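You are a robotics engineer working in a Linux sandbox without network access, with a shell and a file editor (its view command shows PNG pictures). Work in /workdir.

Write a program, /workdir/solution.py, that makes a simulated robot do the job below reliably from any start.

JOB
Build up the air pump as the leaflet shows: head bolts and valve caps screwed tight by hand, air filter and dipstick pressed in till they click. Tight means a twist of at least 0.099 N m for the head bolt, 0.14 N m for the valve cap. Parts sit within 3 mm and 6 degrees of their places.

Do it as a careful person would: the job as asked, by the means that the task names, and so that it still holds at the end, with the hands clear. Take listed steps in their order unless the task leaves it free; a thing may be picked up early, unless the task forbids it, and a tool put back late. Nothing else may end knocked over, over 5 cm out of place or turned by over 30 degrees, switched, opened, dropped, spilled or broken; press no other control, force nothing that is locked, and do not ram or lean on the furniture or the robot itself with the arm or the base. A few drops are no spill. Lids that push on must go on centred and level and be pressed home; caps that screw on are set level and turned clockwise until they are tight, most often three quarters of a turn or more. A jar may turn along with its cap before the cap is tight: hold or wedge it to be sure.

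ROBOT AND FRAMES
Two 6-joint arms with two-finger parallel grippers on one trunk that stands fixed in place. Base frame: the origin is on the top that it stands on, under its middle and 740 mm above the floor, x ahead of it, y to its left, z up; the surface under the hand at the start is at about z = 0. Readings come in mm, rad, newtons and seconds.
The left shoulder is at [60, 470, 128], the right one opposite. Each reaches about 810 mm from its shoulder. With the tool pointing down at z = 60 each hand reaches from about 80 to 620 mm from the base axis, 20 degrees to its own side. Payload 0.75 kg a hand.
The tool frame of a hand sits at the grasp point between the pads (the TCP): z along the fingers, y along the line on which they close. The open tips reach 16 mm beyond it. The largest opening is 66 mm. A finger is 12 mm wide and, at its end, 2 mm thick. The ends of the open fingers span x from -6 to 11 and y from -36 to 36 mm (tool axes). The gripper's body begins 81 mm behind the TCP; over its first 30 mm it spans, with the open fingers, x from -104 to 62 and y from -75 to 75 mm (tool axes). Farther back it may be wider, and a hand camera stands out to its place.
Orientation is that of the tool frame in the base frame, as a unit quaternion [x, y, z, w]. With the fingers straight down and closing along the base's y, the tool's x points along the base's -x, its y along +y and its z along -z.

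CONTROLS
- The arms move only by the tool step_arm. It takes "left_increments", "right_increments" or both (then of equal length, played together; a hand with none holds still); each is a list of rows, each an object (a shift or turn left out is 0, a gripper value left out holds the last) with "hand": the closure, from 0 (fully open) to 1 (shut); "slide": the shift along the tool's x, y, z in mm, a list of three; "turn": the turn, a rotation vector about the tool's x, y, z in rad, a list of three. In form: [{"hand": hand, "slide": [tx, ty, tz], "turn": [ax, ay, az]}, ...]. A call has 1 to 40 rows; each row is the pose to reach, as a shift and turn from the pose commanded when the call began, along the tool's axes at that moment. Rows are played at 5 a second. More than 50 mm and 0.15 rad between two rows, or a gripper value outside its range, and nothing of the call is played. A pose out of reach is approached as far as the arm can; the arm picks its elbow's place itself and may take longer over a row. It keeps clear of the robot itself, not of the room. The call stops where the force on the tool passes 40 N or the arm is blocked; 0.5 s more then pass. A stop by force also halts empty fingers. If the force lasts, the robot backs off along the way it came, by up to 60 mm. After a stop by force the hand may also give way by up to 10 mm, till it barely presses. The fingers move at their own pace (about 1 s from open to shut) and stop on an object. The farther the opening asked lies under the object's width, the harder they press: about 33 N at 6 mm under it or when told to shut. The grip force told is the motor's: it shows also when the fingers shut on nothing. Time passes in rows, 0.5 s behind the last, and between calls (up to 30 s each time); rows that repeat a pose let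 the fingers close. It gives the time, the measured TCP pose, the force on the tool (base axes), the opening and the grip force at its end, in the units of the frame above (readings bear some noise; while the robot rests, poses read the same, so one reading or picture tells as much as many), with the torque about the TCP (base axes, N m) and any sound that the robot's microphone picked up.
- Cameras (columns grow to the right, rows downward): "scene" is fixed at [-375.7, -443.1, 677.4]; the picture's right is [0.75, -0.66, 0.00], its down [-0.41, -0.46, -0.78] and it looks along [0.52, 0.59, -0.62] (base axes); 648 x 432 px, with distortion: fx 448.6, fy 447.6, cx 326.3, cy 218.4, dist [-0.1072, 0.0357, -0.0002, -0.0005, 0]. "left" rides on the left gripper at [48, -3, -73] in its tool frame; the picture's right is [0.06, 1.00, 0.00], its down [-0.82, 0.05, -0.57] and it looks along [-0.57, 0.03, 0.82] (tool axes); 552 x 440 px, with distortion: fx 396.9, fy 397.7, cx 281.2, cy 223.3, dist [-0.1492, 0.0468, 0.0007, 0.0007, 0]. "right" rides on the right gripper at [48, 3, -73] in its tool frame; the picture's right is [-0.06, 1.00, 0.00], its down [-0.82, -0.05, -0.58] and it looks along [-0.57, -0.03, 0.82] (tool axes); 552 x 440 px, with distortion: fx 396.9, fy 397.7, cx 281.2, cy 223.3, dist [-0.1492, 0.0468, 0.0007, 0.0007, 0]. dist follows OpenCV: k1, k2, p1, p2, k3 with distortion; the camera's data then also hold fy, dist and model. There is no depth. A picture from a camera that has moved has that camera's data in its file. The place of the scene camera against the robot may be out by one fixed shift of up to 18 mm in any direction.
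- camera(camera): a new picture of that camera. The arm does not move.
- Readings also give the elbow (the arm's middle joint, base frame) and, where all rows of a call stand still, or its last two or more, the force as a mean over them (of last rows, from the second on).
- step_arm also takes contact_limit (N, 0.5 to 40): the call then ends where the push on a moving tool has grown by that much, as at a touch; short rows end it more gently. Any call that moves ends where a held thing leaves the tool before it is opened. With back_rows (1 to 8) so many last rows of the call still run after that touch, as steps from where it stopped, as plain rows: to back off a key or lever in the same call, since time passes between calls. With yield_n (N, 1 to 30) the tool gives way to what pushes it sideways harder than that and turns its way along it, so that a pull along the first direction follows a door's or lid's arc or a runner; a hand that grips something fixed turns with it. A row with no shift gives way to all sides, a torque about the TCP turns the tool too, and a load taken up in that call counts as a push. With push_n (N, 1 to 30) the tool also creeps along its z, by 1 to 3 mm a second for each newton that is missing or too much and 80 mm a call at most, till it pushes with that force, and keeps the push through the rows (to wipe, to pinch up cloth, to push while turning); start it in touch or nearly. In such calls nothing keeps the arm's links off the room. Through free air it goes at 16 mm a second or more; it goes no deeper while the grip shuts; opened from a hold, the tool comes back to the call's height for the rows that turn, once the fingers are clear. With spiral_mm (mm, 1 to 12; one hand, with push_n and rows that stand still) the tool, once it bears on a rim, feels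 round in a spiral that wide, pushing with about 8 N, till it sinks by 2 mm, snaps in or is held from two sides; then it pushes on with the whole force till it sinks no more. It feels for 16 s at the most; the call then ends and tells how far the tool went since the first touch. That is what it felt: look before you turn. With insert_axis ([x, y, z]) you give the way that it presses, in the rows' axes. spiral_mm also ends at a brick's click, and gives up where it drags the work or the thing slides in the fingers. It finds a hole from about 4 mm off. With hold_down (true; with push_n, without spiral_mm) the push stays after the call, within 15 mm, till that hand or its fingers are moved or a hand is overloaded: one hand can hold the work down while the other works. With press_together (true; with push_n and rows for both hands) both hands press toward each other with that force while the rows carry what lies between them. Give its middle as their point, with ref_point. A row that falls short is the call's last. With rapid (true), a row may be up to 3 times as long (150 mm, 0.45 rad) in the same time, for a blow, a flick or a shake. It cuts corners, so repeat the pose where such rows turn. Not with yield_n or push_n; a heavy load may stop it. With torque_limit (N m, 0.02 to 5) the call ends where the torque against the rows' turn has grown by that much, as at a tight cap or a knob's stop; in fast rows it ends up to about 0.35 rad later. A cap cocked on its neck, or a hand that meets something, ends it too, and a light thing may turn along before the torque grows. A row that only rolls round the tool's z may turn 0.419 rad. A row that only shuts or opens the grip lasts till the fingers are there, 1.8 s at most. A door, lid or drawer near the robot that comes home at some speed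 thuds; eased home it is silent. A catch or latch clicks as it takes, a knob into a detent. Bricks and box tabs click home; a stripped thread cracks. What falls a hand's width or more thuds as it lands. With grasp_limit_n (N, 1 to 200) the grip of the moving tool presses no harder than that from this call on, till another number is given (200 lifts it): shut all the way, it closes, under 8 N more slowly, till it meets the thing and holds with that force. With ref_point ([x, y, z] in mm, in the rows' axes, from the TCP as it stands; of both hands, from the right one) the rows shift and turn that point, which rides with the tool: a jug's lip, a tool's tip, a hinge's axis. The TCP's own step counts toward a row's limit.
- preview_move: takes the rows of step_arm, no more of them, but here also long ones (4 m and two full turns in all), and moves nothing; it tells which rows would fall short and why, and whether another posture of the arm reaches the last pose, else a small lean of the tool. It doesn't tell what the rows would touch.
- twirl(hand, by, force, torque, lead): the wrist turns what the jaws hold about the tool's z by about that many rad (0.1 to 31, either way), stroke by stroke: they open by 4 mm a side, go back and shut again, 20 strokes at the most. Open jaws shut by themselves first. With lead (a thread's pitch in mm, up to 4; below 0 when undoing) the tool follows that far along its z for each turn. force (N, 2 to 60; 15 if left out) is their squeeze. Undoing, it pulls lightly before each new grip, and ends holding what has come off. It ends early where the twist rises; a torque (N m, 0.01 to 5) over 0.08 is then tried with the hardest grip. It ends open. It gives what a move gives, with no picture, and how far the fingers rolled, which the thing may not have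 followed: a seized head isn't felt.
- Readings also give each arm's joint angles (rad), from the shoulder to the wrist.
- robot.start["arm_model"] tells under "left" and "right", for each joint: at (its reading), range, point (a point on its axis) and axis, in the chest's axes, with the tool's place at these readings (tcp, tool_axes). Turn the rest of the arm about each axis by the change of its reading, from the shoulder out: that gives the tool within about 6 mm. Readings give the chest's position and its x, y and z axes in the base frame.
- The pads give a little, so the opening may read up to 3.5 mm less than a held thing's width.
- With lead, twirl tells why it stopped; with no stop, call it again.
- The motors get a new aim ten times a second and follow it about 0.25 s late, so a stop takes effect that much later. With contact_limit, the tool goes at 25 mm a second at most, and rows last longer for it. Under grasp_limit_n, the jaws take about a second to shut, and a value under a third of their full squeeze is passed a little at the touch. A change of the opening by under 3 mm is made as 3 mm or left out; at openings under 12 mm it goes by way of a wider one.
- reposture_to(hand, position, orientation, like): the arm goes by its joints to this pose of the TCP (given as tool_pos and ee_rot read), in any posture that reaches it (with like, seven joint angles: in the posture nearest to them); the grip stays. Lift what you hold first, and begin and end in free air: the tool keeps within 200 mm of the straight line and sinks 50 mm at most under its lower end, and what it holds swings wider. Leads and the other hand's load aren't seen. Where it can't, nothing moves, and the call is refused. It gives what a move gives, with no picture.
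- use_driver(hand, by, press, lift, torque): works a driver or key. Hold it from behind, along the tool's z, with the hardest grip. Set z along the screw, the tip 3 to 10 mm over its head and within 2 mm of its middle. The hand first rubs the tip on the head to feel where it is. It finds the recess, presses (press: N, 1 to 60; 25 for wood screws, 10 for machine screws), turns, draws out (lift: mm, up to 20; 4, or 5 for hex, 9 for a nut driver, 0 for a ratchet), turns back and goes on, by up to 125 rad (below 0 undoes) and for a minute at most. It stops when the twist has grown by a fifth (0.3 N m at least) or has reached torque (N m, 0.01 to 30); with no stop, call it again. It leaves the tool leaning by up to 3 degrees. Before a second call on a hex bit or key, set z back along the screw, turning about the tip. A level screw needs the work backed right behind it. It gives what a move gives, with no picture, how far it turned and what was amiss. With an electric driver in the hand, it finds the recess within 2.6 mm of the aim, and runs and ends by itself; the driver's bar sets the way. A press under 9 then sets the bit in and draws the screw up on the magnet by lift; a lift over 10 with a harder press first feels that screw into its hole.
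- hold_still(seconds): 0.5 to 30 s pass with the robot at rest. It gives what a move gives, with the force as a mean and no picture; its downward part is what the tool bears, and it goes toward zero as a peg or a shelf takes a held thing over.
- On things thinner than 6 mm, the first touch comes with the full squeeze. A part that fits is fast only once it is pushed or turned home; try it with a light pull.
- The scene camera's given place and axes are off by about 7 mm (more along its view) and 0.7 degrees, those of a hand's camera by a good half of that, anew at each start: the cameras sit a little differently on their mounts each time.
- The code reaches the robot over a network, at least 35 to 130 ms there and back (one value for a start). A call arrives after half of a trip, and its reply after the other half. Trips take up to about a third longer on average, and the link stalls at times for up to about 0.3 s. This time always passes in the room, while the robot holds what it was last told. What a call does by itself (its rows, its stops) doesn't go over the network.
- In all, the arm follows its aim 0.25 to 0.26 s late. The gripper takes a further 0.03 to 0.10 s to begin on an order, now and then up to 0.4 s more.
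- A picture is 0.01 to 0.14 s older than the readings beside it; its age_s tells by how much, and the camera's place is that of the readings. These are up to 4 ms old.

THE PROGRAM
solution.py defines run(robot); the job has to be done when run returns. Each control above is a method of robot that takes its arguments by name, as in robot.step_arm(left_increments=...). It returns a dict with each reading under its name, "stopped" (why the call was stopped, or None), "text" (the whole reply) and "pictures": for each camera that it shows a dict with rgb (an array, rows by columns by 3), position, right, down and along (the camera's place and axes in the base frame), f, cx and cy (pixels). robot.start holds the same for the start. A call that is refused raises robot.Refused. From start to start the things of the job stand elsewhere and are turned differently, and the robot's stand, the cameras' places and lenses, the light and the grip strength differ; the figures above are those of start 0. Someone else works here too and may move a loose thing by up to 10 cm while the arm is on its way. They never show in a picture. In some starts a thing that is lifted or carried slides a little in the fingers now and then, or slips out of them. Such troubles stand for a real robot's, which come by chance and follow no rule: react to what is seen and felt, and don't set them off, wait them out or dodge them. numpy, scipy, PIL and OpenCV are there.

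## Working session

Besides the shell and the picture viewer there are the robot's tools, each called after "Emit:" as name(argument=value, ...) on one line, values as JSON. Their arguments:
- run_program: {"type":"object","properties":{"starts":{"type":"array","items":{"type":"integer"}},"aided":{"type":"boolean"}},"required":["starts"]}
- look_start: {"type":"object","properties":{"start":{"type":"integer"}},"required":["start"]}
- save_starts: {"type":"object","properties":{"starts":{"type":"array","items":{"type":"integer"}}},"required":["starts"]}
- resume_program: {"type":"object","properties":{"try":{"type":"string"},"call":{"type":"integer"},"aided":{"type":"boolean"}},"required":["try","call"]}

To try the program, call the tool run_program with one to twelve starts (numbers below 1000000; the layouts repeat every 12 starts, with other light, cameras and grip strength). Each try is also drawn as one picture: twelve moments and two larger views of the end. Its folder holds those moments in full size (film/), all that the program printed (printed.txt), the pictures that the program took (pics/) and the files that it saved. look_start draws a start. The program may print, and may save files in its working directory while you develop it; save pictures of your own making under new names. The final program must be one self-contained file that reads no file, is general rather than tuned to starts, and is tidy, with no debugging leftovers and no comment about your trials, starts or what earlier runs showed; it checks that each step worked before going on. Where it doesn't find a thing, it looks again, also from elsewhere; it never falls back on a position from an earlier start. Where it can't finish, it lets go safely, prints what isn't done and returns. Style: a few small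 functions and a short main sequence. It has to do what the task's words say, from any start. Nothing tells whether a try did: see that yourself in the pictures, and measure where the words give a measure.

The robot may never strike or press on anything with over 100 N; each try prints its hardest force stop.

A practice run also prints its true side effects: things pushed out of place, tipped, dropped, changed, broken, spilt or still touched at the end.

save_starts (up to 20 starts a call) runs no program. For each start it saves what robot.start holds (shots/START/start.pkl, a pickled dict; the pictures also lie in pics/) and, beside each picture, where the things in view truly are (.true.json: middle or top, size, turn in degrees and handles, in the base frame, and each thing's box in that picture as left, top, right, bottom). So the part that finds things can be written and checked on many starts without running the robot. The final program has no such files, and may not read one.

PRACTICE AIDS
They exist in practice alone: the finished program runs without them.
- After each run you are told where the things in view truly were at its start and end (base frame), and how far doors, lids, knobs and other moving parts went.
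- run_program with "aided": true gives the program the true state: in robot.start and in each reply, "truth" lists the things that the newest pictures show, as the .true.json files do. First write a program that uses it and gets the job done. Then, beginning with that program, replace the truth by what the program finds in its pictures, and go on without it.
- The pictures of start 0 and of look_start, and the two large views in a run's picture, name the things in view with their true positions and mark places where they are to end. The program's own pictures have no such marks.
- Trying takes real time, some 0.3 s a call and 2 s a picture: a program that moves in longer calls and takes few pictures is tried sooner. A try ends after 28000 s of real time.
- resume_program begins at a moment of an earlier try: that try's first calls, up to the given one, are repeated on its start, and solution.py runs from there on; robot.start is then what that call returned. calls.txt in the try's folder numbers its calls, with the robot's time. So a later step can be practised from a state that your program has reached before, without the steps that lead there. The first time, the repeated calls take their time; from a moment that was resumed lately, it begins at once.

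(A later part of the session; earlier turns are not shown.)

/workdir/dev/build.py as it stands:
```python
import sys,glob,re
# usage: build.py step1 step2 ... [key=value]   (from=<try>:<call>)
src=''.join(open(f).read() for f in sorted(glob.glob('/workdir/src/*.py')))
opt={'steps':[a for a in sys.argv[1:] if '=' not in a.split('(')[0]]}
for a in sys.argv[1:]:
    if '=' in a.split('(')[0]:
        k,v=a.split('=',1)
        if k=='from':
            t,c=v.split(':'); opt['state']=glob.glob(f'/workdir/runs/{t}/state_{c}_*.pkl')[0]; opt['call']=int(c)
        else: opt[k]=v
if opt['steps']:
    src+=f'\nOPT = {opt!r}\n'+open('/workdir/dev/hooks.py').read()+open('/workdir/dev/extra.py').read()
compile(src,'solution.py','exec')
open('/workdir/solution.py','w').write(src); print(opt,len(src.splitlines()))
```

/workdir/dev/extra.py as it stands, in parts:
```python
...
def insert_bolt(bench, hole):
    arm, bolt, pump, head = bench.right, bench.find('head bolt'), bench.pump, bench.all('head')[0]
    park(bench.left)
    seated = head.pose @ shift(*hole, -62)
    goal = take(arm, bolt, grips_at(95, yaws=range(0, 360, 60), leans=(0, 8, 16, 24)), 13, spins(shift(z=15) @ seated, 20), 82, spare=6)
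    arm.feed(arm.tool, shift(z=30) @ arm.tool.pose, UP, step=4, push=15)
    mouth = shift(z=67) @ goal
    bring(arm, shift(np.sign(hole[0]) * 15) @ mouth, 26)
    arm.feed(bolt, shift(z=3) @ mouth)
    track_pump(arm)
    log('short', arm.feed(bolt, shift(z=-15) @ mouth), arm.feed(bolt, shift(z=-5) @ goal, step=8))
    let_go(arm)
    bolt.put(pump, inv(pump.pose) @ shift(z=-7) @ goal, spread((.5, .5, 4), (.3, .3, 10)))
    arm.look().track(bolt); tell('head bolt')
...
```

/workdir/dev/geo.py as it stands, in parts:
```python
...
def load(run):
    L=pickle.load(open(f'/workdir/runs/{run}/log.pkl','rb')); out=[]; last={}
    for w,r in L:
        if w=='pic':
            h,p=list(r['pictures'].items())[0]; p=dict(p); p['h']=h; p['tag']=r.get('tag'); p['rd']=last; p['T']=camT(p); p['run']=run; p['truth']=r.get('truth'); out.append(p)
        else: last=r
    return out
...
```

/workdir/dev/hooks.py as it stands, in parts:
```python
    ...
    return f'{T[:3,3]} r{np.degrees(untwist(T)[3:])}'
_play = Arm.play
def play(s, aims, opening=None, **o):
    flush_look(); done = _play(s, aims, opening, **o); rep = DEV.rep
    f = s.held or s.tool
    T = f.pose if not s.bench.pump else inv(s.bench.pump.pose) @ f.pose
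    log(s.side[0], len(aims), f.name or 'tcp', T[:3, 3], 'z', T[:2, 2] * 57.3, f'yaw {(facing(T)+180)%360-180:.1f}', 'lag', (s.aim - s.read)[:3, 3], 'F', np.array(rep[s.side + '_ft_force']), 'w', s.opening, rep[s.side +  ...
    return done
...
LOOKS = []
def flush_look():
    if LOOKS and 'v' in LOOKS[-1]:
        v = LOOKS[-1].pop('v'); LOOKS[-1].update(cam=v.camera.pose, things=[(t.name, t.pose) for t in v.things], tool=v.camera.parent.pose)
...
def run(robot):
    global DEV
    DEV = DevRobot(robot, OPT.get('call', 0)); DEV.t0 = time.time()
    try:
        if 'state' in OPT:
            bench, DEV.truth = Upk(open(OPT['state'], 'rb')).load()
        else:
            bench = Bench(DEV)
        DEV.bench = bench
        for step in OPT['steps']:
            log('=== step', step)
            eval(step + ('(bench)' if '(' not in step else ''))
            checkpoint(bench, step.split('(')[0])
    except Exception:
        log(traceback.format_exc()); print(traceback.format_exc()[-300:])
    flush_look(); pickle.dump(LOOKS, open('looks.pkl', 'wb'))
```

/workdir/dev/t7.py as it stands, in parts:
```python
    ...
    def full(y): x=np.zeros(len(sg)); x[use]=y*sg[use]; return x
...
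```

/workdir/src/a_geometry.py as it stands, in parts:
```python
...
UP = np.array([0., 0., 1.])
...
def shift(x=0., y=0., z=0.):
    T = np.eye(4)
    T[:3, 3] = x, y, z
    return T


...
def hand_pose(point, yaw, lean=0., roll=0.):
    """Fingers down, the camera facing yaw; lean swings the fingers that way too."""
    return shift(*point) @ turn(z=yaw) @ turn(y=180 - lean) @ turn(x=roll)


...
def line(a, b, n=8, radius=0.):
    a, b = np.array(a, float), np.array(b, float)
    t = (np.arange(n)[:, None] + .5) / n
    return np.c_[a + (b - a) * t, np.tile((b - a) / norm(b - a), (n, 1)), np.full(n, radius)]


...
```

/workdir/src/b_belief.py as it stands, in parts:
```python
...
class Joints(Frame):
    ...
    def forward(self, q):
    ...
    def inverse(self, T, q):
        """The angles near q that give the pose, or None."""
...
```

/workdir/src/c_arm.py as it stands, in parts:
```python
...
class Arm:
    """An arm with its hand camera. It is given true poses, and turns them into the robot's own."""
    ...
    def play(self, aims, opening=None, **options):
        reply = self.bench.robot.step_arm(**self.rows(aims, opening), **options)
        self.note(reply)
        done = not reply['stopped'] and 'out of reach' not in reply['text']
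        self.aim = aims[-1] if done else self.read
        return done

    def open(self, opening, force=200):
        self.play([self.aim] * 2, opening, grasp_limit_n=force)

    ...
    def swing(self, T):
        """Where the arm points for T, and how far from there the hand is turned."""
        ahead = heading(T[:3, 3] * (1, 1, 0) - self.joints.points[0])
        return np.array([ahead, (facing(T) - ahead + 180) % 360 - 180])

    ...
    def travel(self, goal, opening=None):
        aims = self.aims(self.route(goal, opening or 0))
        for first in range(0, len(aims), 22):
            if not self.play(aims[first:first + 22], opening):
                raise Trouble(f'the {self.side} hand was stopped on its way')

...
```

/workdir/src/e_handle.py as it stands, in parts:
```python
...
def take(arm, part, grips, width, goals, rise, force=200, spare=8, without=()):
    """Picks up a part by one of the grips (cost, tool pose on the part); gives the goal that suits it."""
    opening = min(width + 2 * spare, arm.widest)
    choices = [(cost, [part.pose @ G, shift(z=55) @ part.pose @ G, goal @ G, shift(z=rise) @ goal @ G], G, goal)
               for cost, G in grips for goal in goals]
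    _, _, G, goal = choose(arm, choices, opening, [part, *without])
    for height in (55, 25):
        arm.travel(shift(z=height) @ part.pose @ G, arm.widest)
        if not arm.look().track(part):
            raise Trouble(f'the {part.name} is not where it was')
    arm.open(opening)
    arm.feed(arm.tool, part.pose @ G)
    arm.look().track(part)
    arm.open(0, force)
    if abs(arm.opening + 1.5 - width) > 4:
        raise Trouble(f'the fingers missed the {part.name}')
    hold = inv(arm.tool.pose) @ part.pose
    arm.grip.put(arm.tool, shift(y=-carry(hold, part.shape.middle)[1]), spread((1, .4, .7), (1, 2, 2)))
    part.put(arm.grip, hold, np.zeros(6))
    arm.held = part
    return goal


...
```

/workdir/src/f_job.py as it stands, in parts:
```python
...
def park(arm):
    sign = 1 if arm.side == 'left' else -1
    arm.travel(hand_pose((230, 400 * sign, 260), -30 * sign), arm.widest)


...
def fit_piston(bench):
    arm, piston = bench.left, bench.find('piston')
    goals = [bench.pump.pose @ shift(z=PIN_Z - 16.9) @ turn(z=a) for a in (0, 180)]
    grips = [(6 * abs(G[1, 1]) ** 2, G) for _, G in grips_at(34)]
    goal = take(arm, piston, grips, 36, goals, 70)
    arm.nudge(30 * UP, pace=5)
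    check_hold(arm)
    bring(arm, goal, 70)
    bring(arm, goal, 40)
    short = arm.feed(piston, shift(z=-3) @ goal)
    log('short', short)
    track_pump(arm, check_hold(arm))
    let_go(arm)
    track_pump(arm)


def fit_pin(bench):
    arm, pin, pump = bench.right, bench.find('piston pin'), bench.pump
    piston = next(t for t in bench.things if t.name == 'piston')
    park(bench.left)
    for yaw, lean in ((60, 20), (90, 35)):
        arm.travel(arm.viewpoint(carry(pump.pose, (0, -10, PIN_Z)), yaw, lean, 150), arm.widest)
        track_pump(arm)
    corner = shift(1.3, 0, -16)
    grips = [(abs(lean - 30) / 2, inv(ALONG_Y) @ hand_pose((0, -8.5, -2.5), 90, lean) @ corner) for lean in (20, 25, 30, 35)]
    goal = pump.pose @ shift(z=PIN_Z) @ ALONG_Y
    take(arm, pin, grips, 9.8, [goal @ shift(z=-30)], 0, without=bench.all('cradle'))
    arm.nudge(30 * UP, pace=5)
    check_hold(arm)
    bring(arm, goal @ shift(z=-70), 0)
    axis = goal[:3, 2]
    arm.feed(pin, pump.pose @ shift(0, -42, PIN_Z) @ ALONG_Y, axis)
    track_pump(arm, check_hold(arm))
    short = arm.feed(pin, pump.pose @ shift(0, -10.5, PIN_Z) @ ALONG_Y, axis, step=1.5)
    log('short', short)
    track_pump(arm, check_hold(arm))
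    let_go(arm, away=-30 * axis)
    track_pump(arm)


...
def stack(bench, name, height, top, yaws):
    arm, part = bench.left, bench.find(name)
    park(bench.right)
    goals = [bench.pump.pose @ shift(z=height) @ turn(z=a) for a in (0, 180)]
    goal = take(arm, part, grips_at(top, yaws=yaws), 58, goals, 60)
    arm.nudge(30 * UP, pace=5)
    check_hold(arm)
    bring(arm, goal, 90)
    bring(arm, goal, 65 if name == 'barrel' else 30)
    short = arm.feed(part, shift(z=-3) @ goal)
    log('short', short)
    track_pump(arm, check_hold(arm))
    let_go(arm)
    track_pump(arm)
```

```bash
cd /workdir; cut -c1-220 runs/018_start0/log.txt | grep -v '^\[[0-9]*\] [lr] [1-5] ' | head -70
```

```text
[319] === step bolts_in
[321] l 18 tcp [ 76.45 350.22 259.28] z [-0.10  0.08] yaw -30.4 lag [ 0.44 -0.29  3.72] F [ 0.30 -0.10 -1.90] w 65.9 0.2
[327] r 15 tcp [  56.30 -182.22  159.62] z [ 8.02 13.58] yaw 59.5 lag [-0.03  4.18 -0.70] F [-1.40 -2.80 -0.40] w 65.5 0.1
[328]   track head bolt 0.79 moved [0.55 0.64 0.23] at [  55.06 -180.33    5.14] r[0.00 0.01 0.59]
[331]   track head bolt 0.77 moved [ 0.29 -0.19 -0.07] at [  55.25 -180.40    5.07] r[0.00 0.01 0.69]
[344]   track head bolt 0.74 moved [ 0.25 -0.18  0.07] at [  55.33 -180.43    5.09] r[-0.01 -0.00  0.37]
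[358] r 12 head bolt [ 39.38  18.38 157.95] z [-0.53  0.12] yaw 19.7 lag [-1.84  2.89 -1.10] F [-1.60 -8.70 -5.40] w 12.0 33.2
[359]   track head bolt 0.72 moved [-0.04 -0.76 -0.08] at [30.60 -0.08 91.00] r[  82.19 -142.98  -12.30]
[359]   track head 0.68 moved [-0.39  0.12  0.12] at [ -0.47  -0.65 107.95] r[-0.10 -0.12  0.01]
[360] r 12 head bolt [ 29.05  21.23 153.02] z [-0.29  1.15] yaw 20.3 lag [-1.86  0.75  0.73] F [1.40 5.30 3.50] w 12.0 33.0
[361] r 6 head bolt [ 24.73  22.08 139.77] z [0.16 1.61] yaw 20.2 lag [-2.40 -1.43 11.06] F [ 3.10 10.80  3.60] w 12.0 33.1
[365]   track head 0.71 moved [-0.40 -0.19 -0.09] at [ -0.57  -0.70 107.90] r[-0.13 -0.06  0.01]
[381] short -1.1064641756067601 0.2822405044543075
[383] r 7 tcp [ 21.94  22.43 200.40] z [ 3.19 16.33] yaw 79.9 lag [0.91 1.27 4.10] F [-0.50 -5.20 -2.10] w 23.9 0.0
[384]   track head bolt 0.76 moved [-0.14  0.02  0.06] at [21.81 21.28 53.97] r[-0.18 -0.14 19.46]
[384] TRUTH [([177.0, 72.0, 106.0], -71.0, 0, [54.0, 158.0])]
[392] r 22 tcp [  48.17 -156.87  167.04] z [15.02 -6.82] yaw -24.5 lag [-0.57 -2.66  2.92] F [1.20 4.30 0.80] w 65.7 0.0
[393] r 11 tcp [  57.13 -218.85  157.00] z [  8.32 -13.97] yaw -60.0 lag [-0.97 -1.00  1.89] F [1.50 5.00 1.30] w 65.7 0.0
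[394]   track head bolt 0.79 moved [1.95 1.23 0.25] at [  56.30 -215.69    5.19] r[-0.00  0.01  0.22]
[397]   track head bolt 0.81 moved [0.09 0.19 0.10] at [  56.30 -215.55    5.28] r[-0.00  0.01  0.31]
[410]   track head bolt 0.78 moved [ 0.13  0.11 -0.17] at [  56.31 -215.56    5.18] r[0.00 0.00 0.41]
[424] r 22 head bolt [  6.90 -96.38 138.68] z [-0.53  0.06] yaw 73.0 lag [-1.10  4.99 -0.65] F [-0.10 -4.70 -3.80] w 12.0 33.1
[425] r 16 head bolt [-37.30  18.79 156.89] z [-0.55  0.27] yaw 140.0 lag [ 0.80  2.38 -0.15] F [-0.20 -5.40 -2.10] w 12.0 32.8
[426]   track head bolt 0.72 moved [ 0.13 -0.60  0.10] at [30.14 -0.21 90.45] r[ -82.76 -143.45   11.62]
[426]   track head 0.68 moved [-0.32  0.38 -0.06] at [ -0.60  -0.63 107.88] r[-0.14 -0.12  0.03]
[426]   track head bolt 0.68 moved [-0.14 -0.18 -0.59] at [21.79 21.23 53.47] r[-0.18 -0.17 19.27]
[427] r 10 head bolt [-28.18  19.08 154.57] z [-0.72  0.58] yaw 139.8 lag [ 1.57  3.41 -0.63] F [-1.40 -6.90 -3.30] w 12.0 32.7
[433]   track head 0.64 moved [-0.08  0.04 -0.04] at [ -0.54  -0.55 107.93] r[-0.13 -0.18  0.05]
[433]   track head bolt 0.74 moved [-0.01  0.01 -0.19] at [21.78 21.24 53.29] r[-0.20 -0.15 19.29]
[449] short -0.9802998124353763 -2.0775139490380923
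[451] r 7 tcp [-21.91  23.49 195.65] z [ 2.52 15.28] yaw 80.4 lag [0.09 2.76 0.14] F [-0.70 -6.20 -2.40] w 23.9 0.1
[452]   track head bolt 0.85 moved [-0.02 -0.13 -0.17] at [-22.33  21.30  53.66] r[ -0.15   0.12 140.70]
[452] TRUTH [([177.0, 72.0, 106.0], -71.0, 0, [54.0, 158.0]), ([133.0, 72.0, 106.0], 50.0, 0, [54.0, 158.0])]
[460] r 15 tcp [  57.61 -249.20  157.12] z [0.16 0.17] yaw 60.0 lag [-1.17 -0.41  0.89] F [ 1.00  2.60 -0.60] w 65.9 0.1
[461]   track head bolt 0.77 moved [ 0.83 -0.19  0.27] at [  55.33 -252.76    5.20] r[-0.00  0.01  0.45]
[464]   track head bolt 0.82 moved [-0.14  0.10  0.24] at [  55.17 -252.70    5.39] r[-0.00  0.01  0.43]
[477]   track head bolt 0.75 moved [ 0.14 -0.05 -0.68] at [  55.24 -252.64    4.89] r[-0.01  0.00  0.21]
[488] Traceback (most recent call last):
  File "solution.py", line 1058, in run
    eval(step + ('(bench)' if '(' not in step else ''))
    ~~~~^^^^^^^^^^^^^^^^^^^^^^^^^^^^^^^^^^^^^^^^^^^^^^^
  File "<string>", line 1, in <module>
  File "solution.py", line 1107, in bolts_in
    for hole in BOLT_HOLES: insert_bolt(bench, hole)
                            ~~~~~~~~~~~^^^^^^^^^^^^^
  File "solution.py", line 1072, in insert_bolt
    bring(arm, shift(np.sign(hole[0]) * 15) @ mouth, 26)
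    ~~~~~^^^^^^^^^^^^^^^^^^^^^^^^^^^^^^^^^^^^^^^^^^^^^^^
  File "solution.py", line 834, in bring
    arm.travel(shift(z=height) @ goal @ inv(arm.held.pose) @ arm.tool.pose)
    ~~~~~~~~~~^^^^^^^^^^^^^^^^^^^^^^^^^^^^^^^^^^^^^^^^^^^^^^^^^^^^^^^^^^^^^
  File "solution.py", line 694, in travel
    aims = self.aims(self.route(goal, opening or 0))
                     ~~~~~~~~~~^^^^^^^^^^^^^^^^^^^^
  File "solution.py", line 690, in route
    raise Trouble(f'the {self.side} hand finds no clear way')
<run_path>.Trouble: the right hand finds no clear way
```

```bash
cd /workdir; python - <<'E'
s=open('src/e_handle.py').read()
s=s.replace("shift(z=rise) @ goal @ G]","shift(*rise) @ goal @ G]")
open('src/e_handle.py','w').write(s)
s=open('src/f_job.py').read()
s=s.replace("goals, 70)","goals, 70 * UP)").replace("-30)], 0,","-30)], 0 * UP,").replace("goals, 60)","goals, 60 * UP)")
open('src/f_job.py','w').write(s)
s=open('dev/extra.py').read()
s=s.replace("20), 82, spare=6)","20), (np.sign(hole[0]) * 15, 0, 100), spare=6)")
open('dev/extra.py','w').write(s)
s=open('dev/hooks.py').read()
s=s.replace("""    flush_look(); done = _play(s, aims, opening, **o); rep = DEV.rep
""","""    flush_look(); q0 = s.joints.read; done = _play(s, aims, opening, **o); rep = DEV.rep
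    qa = s.joints.inverse(s.aim, s.joints.read)
    if qa is not None: JOINTS.append((DEV.n, s.side, len(aims), q0, s.joints.read, qa, s.held and s.held.name, s.force, s.moment))
""").replace("_play = Arm.play","_play = Arm.play\nJOINTS = []").replace("pickle.dump(LOOKS, open('looks.pkl', 'wb'))","pickle.dump(LOOKS, open('looks.pkl', 'wb')); pickle.dump(JOINTS, open('joints.pkl', 'wb'))")
open('dev/hooks.py','w').write(s)
E
python dev/build.py bolts_in "screw_bolt(bench,0)" "screw_bolt(bench,1)" "screw_bolt(bench,2)" "screw_bolt(bench,3)" from=013_start0:319
```

```text
{'steps': ['bolts_in', 'screw_bolt(bench,0)', 'screw_bolt(bench,1)', 'screw_bolt(bench,2)', 'screw_bolt(bench,3)'], 'state': '/workdir/runs/013_start0/state_319_stack.pkl', 'call': 319} 1112
```

Emit:
resume_program(try="013_start0", call=319, aided=true)

```text
start 0: the program ran to its end; ended at 1222 s after 561 calls; force stops 0; side effects: none; picture: runs/019_start0/film.png
truly, at the start (base frame, mm): piston middle [0.0, 104.0, 17.0], turned -96.0 degrees; piston pin middle [25.0, -100.0, 21.0], turned 1.0 degrees; cylinder barrel middle [24.0, 270.0, 28.0], turned -77.0 degrees; cylinder head middle [148.0, 226.0, 14.0], turned -98.0 degrees; brass valve middle [27.0, -173.0, 7.0], turned -67.0 degrees; valve spring middle [75.0, -56.0, 8.0], turned -68.0 degrees; brass valve middle [103.0, -141.0, 7.0], turned -115.0 degrees; valve spring middle [48.0, -248.0, 8.0], turned -115.0 degrees; head bolt middle [210.0, -131.0, 57.0], turned -90.0 degrees; head bolt middle [210.0, -167.0, 57.0], turned -90.0 degrees; head bolt middle [210.0, -203.0, 57.0], turned -90.0 degrees; head bolt middle [210.0, -239.0, 57.0], turned -90.0 degrees; valve cap middle [244.0, -33.0, 11.0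], turned -55.0 degrees; valve cap middle [120.0, -198.0, 11.0], turned -68.0 degrees; air filter middle [220.0, 336.0, 50.0], turned -90.0 degrees; dipstick middle [220.0, 274.0, 26.0], turned -90.0 degrees
truly, at the end (base frame, mm): cylinder barrel middle [156.0, 49.0, 86.0], turned -90.0 degrees; cylinder head middle [156.0, 49.0, 122.0], turned -90.0 degrees; brass valve middle [27.0, -173.0, 7.0], turned -67.0 degrees; valve spring middle [75.0, -56.0, 8.0], turned -68.0 degrees; brass valve middle [103.0, -141.0, 7.0], turned -115.0 degrees; valve spring middle [48.0, -248.0, 8.0], turned -115.0 degrees; head bolt middle [178.0, 72.0, 98.0], turned -74.0 degrees; head bolt middle [134.0, 72.0, 98.0], turned 47.0 degrees; head bolt middle [178.0, 28.0, 98.0], turned -73.0 degrees; head bolt middle [161.0, -228.0, 5.0], turned 2.0 degrees; valve cap middle [244.0, -33.0, 11.0], turned -55.0 degrees; valve cap middle [119.0, -198.0, 11.0], turned -68.0 degrees; air filter middle [220.0, 336.0, 50.0], turned -90.0 degrees; dipstick middle [220.0, 274.0, 26.0], turned -90.0 degrees; crankcase middle [148.0, 50.0, 46.0], turned -90.0 degrees; leaflet middle [430.0, 133.0, 133.0], turned -85.0 degrees
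checkpoint bolts_in 585
checkpoint screw_bolt 644
checkpoint screw_bolt 705
checkpoint screw_bolt 792
checkpoint screw_bolt 880
```

```bash
cd /workdir; cut -c1-200 runs/019_start0/log.txt | grep -v '^\[[0-9]*\] [lr] [1-5] ' | awk -F'[][]' '$2>=505 && $2<=650' | head -70
```

```text
[509]   track crankcase 0.60 moved [-0.09 -0.05  0.04] at [154.38  49.46  -0.01] r[ 0.00 -0.01  0.24]
[509]   track head 0.61 moved [-0.06  0.07  0.04] at [ -0.42  -0.81 107.89] r[-0.14 -0.07 -0.03]
[509]   track head bolt 0.64 moved [0.04 0.00 0.03] at [-22.24  21.29  53.30] r[ -0.19   0.22 139.62]
[525] short 0.23090018858334815 0.19972842744127206
[527] r 7 tcp [ 21.08 -22.80 192.86] z [1.95 7.37] yaw 79.5 lag [0.54 0.90 5.97] F [-1.50 -2.90 -3.00] w 23.9 0.0
[528]   track head bolt 0.85 moved [-0.06 -0.05  0.26] at [ 21.61 -22.98  54.20] r[-0.13 -0.02 20.29]
[528] TRUTH [([177.0, 72.0, 106.0], -71.0, 0, [54.0, 158.0]), ([133.0, 72.0, 106.0], 49.0, 0, [54.0, 158.0]), ([177.0, 28.0, 106.0], -70.0, 0, [54.0, 158.0])]
[536] r 14 tcp [  57.03 -284.66  158.57] z [4.21 6.95] yaw 60.0 lag [-0.87 -1.05 -0.08] F [1.10 2.80 0.80] w 65.5 0.0
[537]   track head bolt 0.79 moved [ 0.82 -0.13  0.08] at [  55.11 -288.76    5.07] r[-0.00  0.00  0.69]
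[540]   track head bolt 0.76 moved [ 0.19  0.01 -0.28] at [  55.24 -288.70    4.85] r[-0.01  0.00  0.55]
[553]   track head bolt 0.76 moved [-0.03 -0.04 -0.12] at [  55.24 -288.69    4.77] r[-0.01  0.00  0.50]
[566] r 15 head bolt [-33.34 -24.74 156.10] z [-0.75 -0.05] yaw 39.7 lag [-2.84  2.15  0.75] F [-0.90 -6.40 -4.80] w 12.0 33.1
[567]   track head bolt 0.60 moved [ 0.25 -3.31  0.44] at [20.29  0.37 92.77] r[  86.02 -147.66   -7.35]
[567]   track crankcase 0.69 moved [-0.21 -0.39 -0.07] at [154.32  49.46  -0.00] r[ 0.00 -0.01  0.23]
[567]   track head 0.74 moved [ 0.28 -0.17  0.01] at [ -0.32  -0.86 107.91] r[-0.14 -0.13  0.00]
[567]   track head bolt 0.72 moved [ 0.09 -0.15  0.02] at [21.82 21.35 53.04] r[-0.24 -0.11 20.24]
[567]   track head bolt 0.63 moved [ 0.02 -0.03  0.00] at [-22.19  21.26  53.24] r[ -0.17   0.22 139.69]
[567]   track head bolt 0.85 moved [-0.05  0.11  0.03] at [ 21.57 -22.90  54.20] r[-0.17 -0.02 20.26]
[568] r 8 head bolt [-29.71 -22.31 155.89] z [-0.57  1.20] yaw 39.7 lag [ 0.02  0.45 -1.44] F [0.60 1.70 1.70] w 12.0 32.5
[569] r 6 head bolt [-26.01 -21.94 147.72] z [-0.35  1.45] yaw 39.8 lag [ 0.61 -1.17  3.80] F [0.20 6.20 1.20] w 12.0 33.7
[574]   track crankcase 0.70 moved [-0.20 -0.04 -0.01] at [154.37  49.48  -0.00] r[ 0.00 -0.01  0.25]
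[574]   track head 0.65 moved [ 0.04 -0.01 -0.04] at [ -0.30  -0.89 107.87] r[-0.14 -0.11 -0.02]
[574]   track head bolt 0.72 moved [ 0.02 -0.05 -0.03] at [21.83 21.32 53.00] r[-0.24 -0.09 20.32]
[574]   track head bolt 0.77 moved [-0.02  0.00  0.09] at [ 21.56 -22.90  54.29] r[-0.15 -0.03 20.17]
[582] short 16.06716784790038 73.06716784790038
[583] TEXT step_arm {'grasp_limit_n': 200} right joints allow a turn about the tool's z of: [3.316, -2.618] | heard: thud
[584] r 7 tcp [-23.08 -21.93 260.47] z [-1.73  9.05] yaw 101.1 lag [-1.32  2.18  0.03] F [-0.70 -7.50 -3.90] w 23.9 0.1
[585]   track head bolt 0.14 moved [0.00 0.00 0.00] at [-22.36 -22.95  53.92] r[-0.16 -0.03 39.96]
[585] TRUTH [([177.0, 72.0, 106.0], -71.0, 0, [54.0, 158.0]), ([133.0, 72.0, 106.0], 49.0, 0, [54.0, 158.0]), ([177.0, 28.0, 106.0], -70.0, 0, [54.0, 158.0])]
[585] === checkpoint bolts_in 345s cpu 14
[585] === step screw_bolt(bench,0)
[587] r 21 tcp [  75.39 -449.78  262.01] z [0.31 0.90] yaw 30.0 lag [-1.57 -0.05  1.18] F [1.70 1.20 0.60] w 65.9 0.1
[589] l 22 tcp [ 24.52  42.76 194.59] z [0.55 0.43] yaw 74.4 lag [ 0.10 -2.08  2.41] F [-1.00  3.50 -1.90] w 26.0 0.0
[591]   track head 0.55 moved [ 0.99 -0.12  0.08] at [ -0.23  -0.90 107.91] r[-0.13 -0.10 -0.04]
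[591]   track head bolt 0.73 moved [ 0.02  0.08 -0.07] at [21.89 21.35 52.91] r[-0.26 -0.03 20.23]
[591]   track head bolt 0.62 moved [ 0.01 -0.01 -0.15] at [-22.14  21.26  53.14] r[ -0.15   0.24 140.09]
[603] l 14 tcp [ 22.18  21.91 156.82] z [0.05 0.21] yaw 131.7 lag [-0.87  0.61  0.24] F [0.30 2.00 0.30] w 12.5 10.6
[605] l 14 tcp [ 22.49  22.00 156.33] z [0.09 0.07] yaw 81.2 lag [-1.17  0.51  0.74] F [-0.40 -0.40  1.10] w 24.5 0.2
[606]   track head bolt 0.88 moved [ 0.43 -0.12  0.69] at [21.90 21.33 52.29] r[-0.28  0.06 12.02]
[606] TRUTH [([177.0, 72.0, 104.0], -19.0, 0, [52.0, 156.0]), ([133.0, 72.0, 106.0], 49.0, 0, [54.0, 158.0]), ([177.0, 28.0, 106.0], -70.0, 0, [54.0, 158.0])]
[608] l 14 tcp [ 21.92  22.02 155.23] z [-0.04  0.27] yaw 132.0 lag [-0.67  0.51  1.84] F [-0.10 -0.10  2.30] w 12.5 10.1
[610] l 14 tcp [ 21.91  22.40 154.94] z [-0.12  0.33] yaw 81.2 lag [-0.67  0.11  2.14] F [-0.30  1.00 -1.80] w 24.5 0.1
[611]   track head bolt 0.87 moved [ 0.14 -0.23  0.25] at [21.90 21.27 51.31] r[-0.27  0.11 11.77]
[611] TRUTH [([177.0, 72.0, 103.0], 42.0, 0, [51.0, 155.0]), ([133.0, 72.0, 106.0], 49.0, 0, [54.0, 158.0]), ([177.0, 28.0, 106.0], -70.0, 0, [54.0, 158.0])]
[613] l 14 tcp [ 21.59  22.33 154.23] z [-0.10  0.42] yaw 132.2 lag [-0.37  0.21  2.84] F [ 0.20 -0.90  1.30] w 12.5 9.9
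[615] l 14 tcp [ 21.58  22.44 154.21] z [-0.02  0.57] yaw 80.9 lag [-0.37  0.11  2.84] F [ 0.00 -0.50 -0.50] w 24.5 0.0
[616]   track head bolt 0.87 moved [0.40 0.15 0.28] at [21.97 21.29 50.35] r[-0.31  0.15 12.46]
[616] TRUTH [([177.0, 72.0, 102.0], 102.0, 0, [50.0, 154.0]), ([133.0, 72.0, 106.0], 49.0, 0, [54.0, 158.0]), ([177.0, 28.0, 106.0], -70.0, 0, [54.0, 158.0])]
[618] l 14 tcp [ 21.77  22.73 153.41] z [-0.04  0.52] yaw 131.6 lag [-0.57 -0.19  3.64] F [ 0.20  1.40 -0.30] w 12.5 10.2
[620] l 14 tcp [ 21.77  22.71 153.73] z [-0.18  0.58] yaw 81.2 lag [-0.57 -0.19  3.34] F [ 0.10 -1.00 -0.30] w 24.5 0.0
[621]   track head bolt 0.86 moved [0.03 0.28 0.52] at [21.97 21.33 49.60] r[-0.35  0.18 12.13]
[621] TRUTH [([177.0, 72.0, 101.0], 162.0, 0, [49.0, 153.0]), ([133.0, 72.0, 106.0], 49.0, 0, [54.0, 158.0]), ([177.0, 28.0, 106.0], -70.0, 0, [54.0, 158.0])]
[623] l 14 tcp [ 21.67  22.83 153.19] z [-0.01  0.64] yaw 132.2 lag [-0.47 -0.29  3.84] F [-0.20  2.00  1.10] w 12.5 10.3
[625] l 14 tcp [ 21.67  22.32 153.41] z [-0.02  0.58] yaw 81.4 lag [-0.47  0.21  3.64] F [ 0.50 -1.10 -0.20] w 24.5 0.0
[626]   track head bolt 0.89 moved [-0.02  0.35  0.26] at [21.96 21.38 48.63] r[-0.42  0.21 12.37]
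[626] TRUTH [([177.0, 72.0, 100.0], -138.0, 0, [48.0, 152.0]), ([133.0, 72.0, 106.0], 49.0, 0, [54.0, 158.0]), ([177.0, 28.0, 106.0], -70.0, 0, [54.0, 158.0])]
[628] l 14 tcp [ 21.98  22.52 152.70] z [-0.01  0.64] yaw 132.2 lag [-0.77  0.01  4.34] F [ 0.50 -0.60  0.20] w 12.5 10.7
[630] l 14 tcp [ 22.07  23.00 153.20] z [-0.08  0.82] yaw 81.2 lag [-0.87 -0.49  3.84] F [-0.80  0.20 -0.70] w 24.5 0.1
[631]   track head bolt 0.88 moved [0.07 0.28 0.17] at [21.97 21.42 47.57] r[-0.47  0.23 12.72]
[631] TRUTH [([177.0, 72.0, 99.0], -78.0, 0, [47.0, 151.0]), ([133.0, 72.0, 106.0], 50.0, 0, [54.0, 158.0]), ([177.0, 28.0, 106.0], -70.0, 0, [54.0, 158.0])]
[633] l 14 tcp [ 21.86  23.11 152.28] z [-0.02  0.89] yaw 132.0 lag [-0.67 -0.59  4.74] F [0.70 0.80 0.70] w 12.5 11.0
[635] l 14 tcp [ 21.78  22.50 152.91] z [-0.10  0.66] yaw 81.2 lag [-0.57  0.01  4.14] F [ 1.60 -2.70  0.60] w 24.5 0.0
[636]   track head bolt 0.87 moved [-0.00  0.53  0.28] at [21.96 21.50 46.61] r[-0.55  0.26 12.56]
[636] TRUTH [([177.0, 73.0, 98.0], -18.0, 0, [46.0, 150.0]), ([133.0, 72.0, 106.0], 50.0, 0, [54.0, 158.0]), ([177.0, 29.0, 106.0], -70.0, 0, [54.0, 158.0])]
[638] TEXT step_arm {'torque_limit': 0.08} left joints allow a turn about the tool's z of: [4.538, -1.396] | stopped in row 5 (left hand): the torque grew by the amount asked; the commanded pose is no
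[638] l 14 tcp [ 25.47  22.96 152.87] z [0.20 0.56] yaw 12.3 lag [0.00 0.00 0.00] F [1.30 1.50 0.40] w 13.5 8.9
[640] moment [-0.25 -0.12  0.17]
[641] moment [ 0.00 -0.14  0.27]
[643]   track head bolt 0.69 moved [-0.07  0.11 -0.67] at [21.96 21.54 46.01] r[-0.53  0.26 16.93]
[643] TRUTH [([177.0, 73.0, 98.0], -73.0, 0, [46.0, 150.0]), ([133.0, 72.0, 106.0], 50.0, 0, [54.0, 158.0]), ([177.0, 29.0, 106.0], -70.0, 0, [54.0, 158.0])]
```

View /workdir/runs/019_start0/film.png

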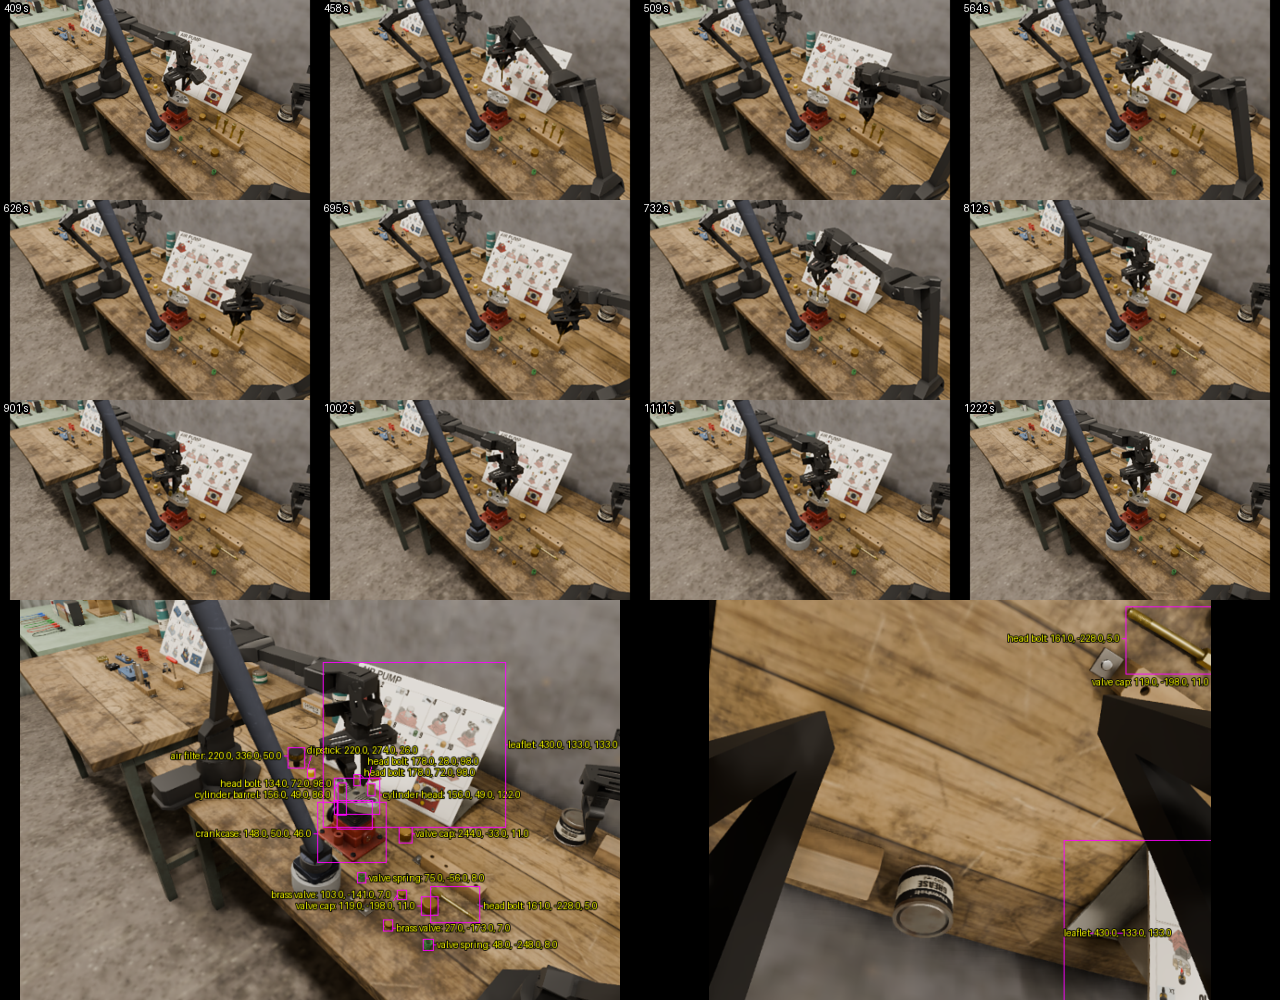

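```bash
cd /workdir; cut -c1-170 runs/019_start0/log.txt | awk -F'[][]' '$2>=554 && $2<=583' | grep -v track; python - <<'E'
import cv2,numpy as np
ims=[cv2.imread(f'runs/019_start0/ov/{n:04d}.jpg') for n in (567,574)]
cv2.imwrite('v/a.png',np.hstack([im[0:620,250:900] for im in ims]))
E
```

```text
[554] r 2 tcp [  57.45 -285.49   99.89] z [3.96 6.93] yaw 60.7 lag [-1.87 -1.29 -2.91] F [0.40 0.30 6.10] w 12.0 32.3
[555] r 4 head bolt [  54.82 -289.82    4.56] z [0.15 0.22] yaw 0.5 lag [-1.37 -0.69  1.29] F [ 1.80  1.60 -1.80] w 12.0 33.2
[556] r 4 head bolt [  53.87 -291.22    4.74] z [0.34 0.59] yaw 0.6 lag [-0.61  0.31  5.09] F [  2.00   5.00 -11.30] w 12.0 33.5
[557] r 4 head bolt [  52.60 -292.52    6.15] z [0.58 0.86] yaw 0.6 lag [0.75 1.87 7.69] F [  3.40   5.70 -20.10] w 12.0 33.3
[558] r 4 head bolt [  52.81 -292.11   12.17] z [0.67 0.74] yaw 0.5 lag [1.41 2.86 5.69] F [-1.00 -0.80 -3.40] w 12.0 32.7
[559] r 4 head bolt [  53.80 -290.82   16.99] z [0.64 0.57] yaw 0.4 lag [1.26 2.92 4.89] F [-0.70  0.10 -2.00] w 12.0 33.0
[560] r 4 head bolt [  54.88 -289.78   19.48] z [0.33 0.23] yaw 0.1 lag [0.94 2.87 6.39] F [-0.30 -0.50 -4.10] w 12.0 32.9
[561] r 4 head bolt [  55.27 -289.76   23.37] z [0.18 0.27] yaw 0.2 lag [0.74 2.94 6.49] F [ 0.50 -0.20 -4.60] w 12.0 33.5
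[562] r 4 head bolt [  55.19 -289.54   27.68] z [0.19 0.27] yaw 0.3 lag [0.74 2.86 6.19] F [-2.30  0.50 -3.20] w 12.0 33.0
[563] r 4 head bolt [  55.63 -288.34   32.91] z [-0.19 -0.30] yaw 1.0 lag [0.94 2.56 4.99] F [ 0.20  0.90 -4.30] w 12.0 32.8
[564] r 2 head bolt [  55.99 -288.48   34.99] z [-0.28 -0.27] yaw 0.3 lag [0.67 2.66 4.92] F [ 0.50 -0.20 -3.30] w 12.0 32.8
[566] r 15 head bolt [-33.34 -24.74 156.10] z [-0.75 -0.05] yaw 39.7 lag [-2.84  2.15  0.75] F [-0.90 -6.40 -4.80] w 12.0 33.1
[568] r 8 head bolt [-29.71 -22.31 155.89] z [-0.57  1.20] yaw 39.7 lag [ 0.02  0.45 -1.44] F [0.60 1.70 1.70] w 12.0 32.5
[569] r 6 head bolt [-26.01 -21.94 147.72] z [-0.35  1.45] yaw 39.8 lag [ 0.61 -1.17  3.80] F [0.20 6.20 1.20] w 12.0 33.7
[570] r 4 head bolt [-24.00 -22.49 139.27] z [0.03 1.70] yaw 39.8 lag [ 0.25 -2.28  9.35] F [ 2.00 10.60  2.60] w 12.0 32.9
[571] r 4 head bolt [-23.14 -22.88 135.67] z [-0.01  1.29] yaw 39.8 lag [ 0.22 -2.34 10.01] F [2.60 9.60 1.50] w 12.0 32.7
[572] r 4 head bolt [-22.98 -23.01 133.68] z [-0.10  0.47] yaw 39.7 lag [ 0.50 -1.61  9.06] F [0.90 9.40 1.90] w 12.0 33.1
[573] r 3 head bolt [-22.78 -22.99 130.39] z [-0.10  0.47] yaw 39.7 lag [ 0.55 -1.83  9.40] F [1.90 8.80 3.00] w 12.0 33.1
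[575] r 4 head bolt [-21.61 -21.91 129.03] z [-0.11  0.04] yaw 40.3 lag [-0.31 -1.73  7.81] F [0.40 7.80 2.00] w 12.0 33.3
[576] r 4 head bolt [-21.68 -22.01 128.94] z [-0.20 -0.45] yaw 40.0 lag [-0.37 -1.24  4.91] F [0.30 7.70 4.70] w 12.0 33.2
[577] r 4 head bolt [-21.76 -22.17 128.95] z [-0.16 -0.60] yaw 39.8 lag [-0.54 -0.87  1.90] F [1.10 5.80 5.90] w 12.0 32.7
[578] r 4 head bolt [-21.64 -22.13 128.95] z [-0.23 -0.68] yaw 39.8 lag [-0.70 -0.61 -1.11] F [-0.10  2.50  3.60] w 12.0 33.4
[579] r 4 head bolt [-21.45 -21.96 128.96] z [-0.22 -0.84] yaw 39.8 lag [-1.08 -0.32 -4.13] F [ 0.70  3.80 10.50] w 12.0 32.7
[580] r 4 head bolt [-21.45 -22.16 128.96] z [-0.22 -0.84] yaw 39.8 lag [-1.38  0.09 -7.14] F [0.10 0.90 8.20] w 12.0 33.1
[581] r 4 head bolt [-21.51 -22.24 128.99] z [-0.10 -0.85] yaw 40.2 lag [ -1.78   0.51 -10.16] F [ 0.40 -1.60  8.90] w 12.0 33.3
[582] r 4 head bolt [-21.61 -22.24 128.99] z [-0.10 -0.85] yaw 40.2 lag [ -2.02   0.88 -13.17] F [-0.50 -5.20  9.30] w 12.0 33.6
[582] short 16.06716784790038 73.06716784790038
[583] TEXT step_arm {'grasp_limit_n': 200} right joints allow a turn about the tool's z of: [3.316, -2.618] | heard: thud
[583] r 2 tcp [-22.39 -18.74 215.10] z [-1.53  9.82] yaw 100.7 lag [-2.12 -0.52 -4.47] F [-0.20 -0.80  1.90] w 23.9 0.0
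```

View /workdir/v/a.png

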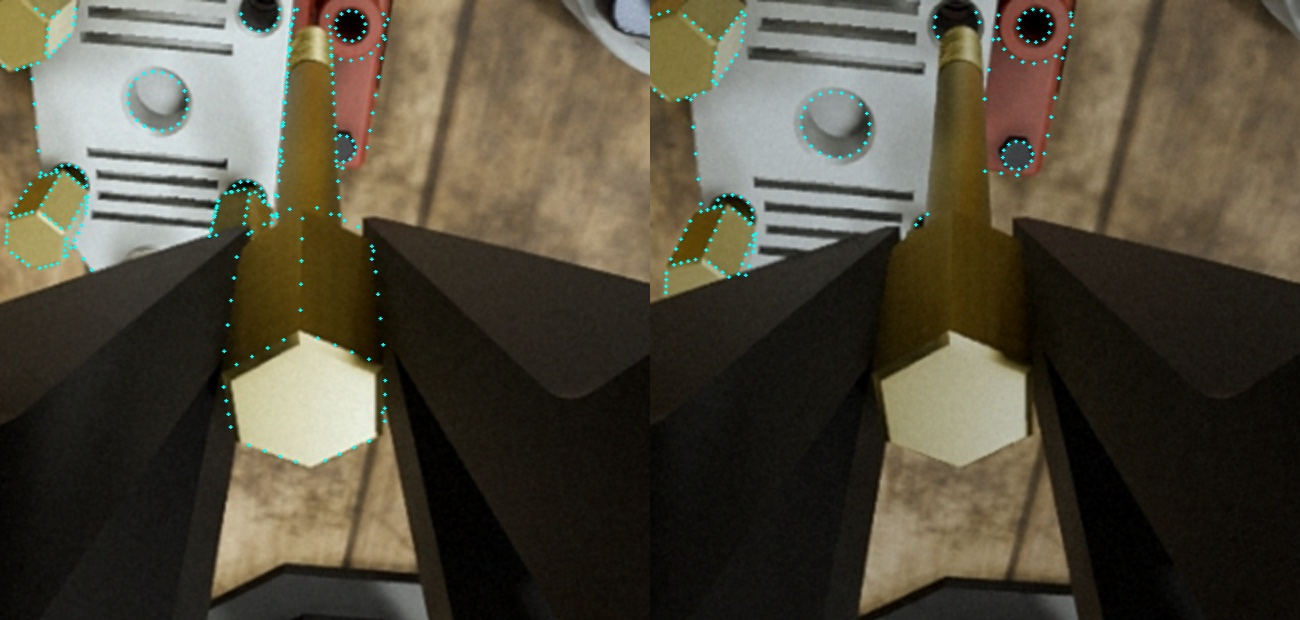

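```bash
cd /workdir; python - <<'E'
import pickle,numpy as np
import matplotlib
E
python - <<'E'
import pickle,numpy as np,cv2
J=pickle.load(open('/workdir/runs/019_start0/joints.pkl','rb'))
rows=[]
for side in ('right','left'):
    ims=[]
    for j in range(6):
        im=np.full((300,260,3),255,np.uint8)
        cv2.line(im,(130,0),(130,300),(200,200,200));cv2.line(im,(0,150),(260,150),(200,200,200))
        for v in (-1,1): cv2.line(im,(0,150+v*90),(260,150+v*90),(230,230,230))
        for n,s,k,q0,q1,qa,held,F,M in J:
            if s!=side or 574<n<584: continue
            dq=np.degrees(q1-q0)[j]; e=np.degrees(qa-q1)[j]
            x=np.arcsinh(dq/.2)*25
            far=np.clip((1.5-q1[2])/1.0,0,1)
            cv2.circle(im,(int(130+np.clip(x,-128,128)),int(150-e*90)),2,(int(255*(1-far)),0,int(255*far)),-1)
        cv2.putText(im,f'{side} {j}',(5,15),0,.5,(0,0,0))
        ims.append(im)
    rows.append(np.hstack(ims))
cv2.imwrite('/workdir/v/a.png',np.vstack(rows))
E
```

```text
Traceback (most recent call last):
  File "<stdin>", line 2, in <module>
ModuleNotFoundError: No module named 'matplotlib'
```

View /workdir/v/a.png

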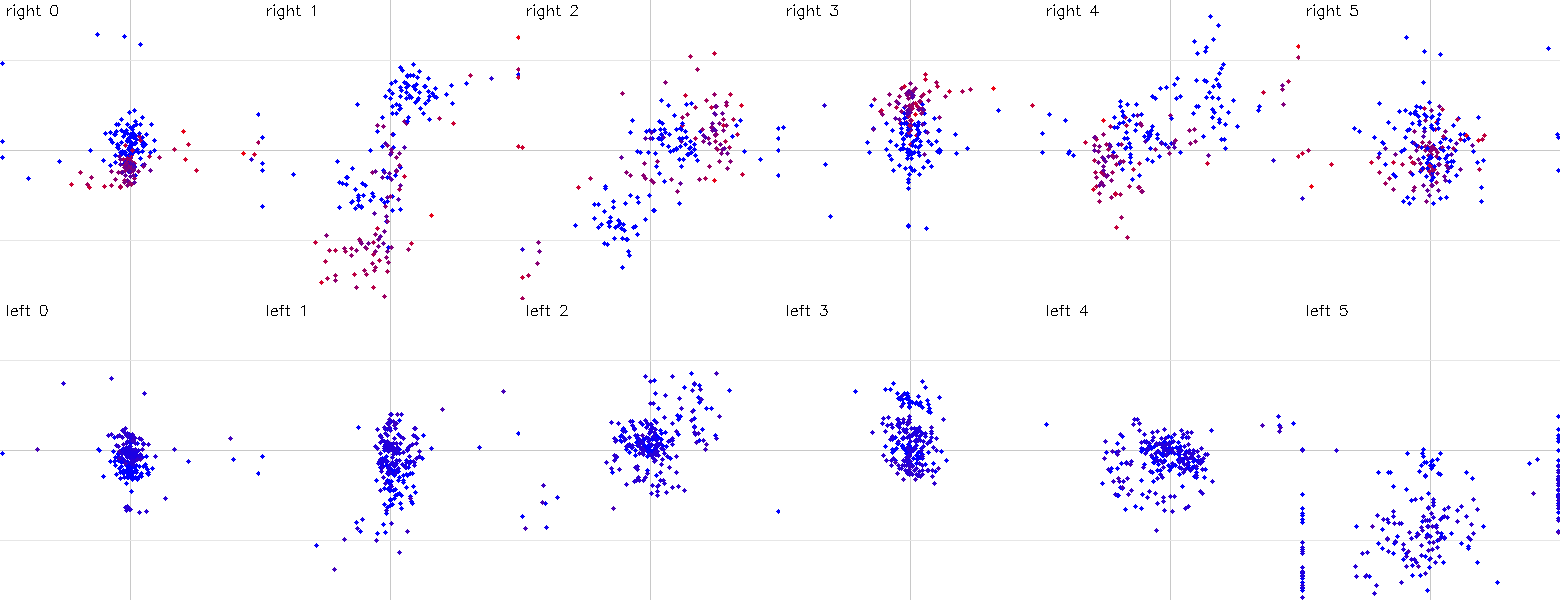

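```bash
cd /workdir; cp dev/extra.py dev/extra_bolts.py; cat > dev/extra.py <<'E'
def bands(bench):
    out = []
    for arm, sign in ((bench.left, 1), (bench.right, -1)):
        park(bench.left); park(bench.right)
        for p in ((120, 200, 160), (170, -70, 200)):
            p = np.array(p) * (1, sign, 1)
            T = hand_pose(p, arm.swing(shift(*p))[0], 10)
            arm.travel(T)
            q = arm.joints.inverse(arm.aim, arm.joints.read); rec = []
            for d, n in ((.3, 10), (-.3, 11), (.3, 11)):
                for k in range(n):
                    q = q + np.radians(d) * np.array([.5, 1, 1, .7, .7, .7])
                    arm.play([arm.joints.forward(q)[0]])
                    rec.append(np.degrees(np.r_[q, arm.joints.read]))
            out.append(np.array(rec))
    pickle.dump(out, open('bands.pkl', 'wb'))
E
python dev/build.py bands
```

```text
{'steps': ['bands']} 1081
```

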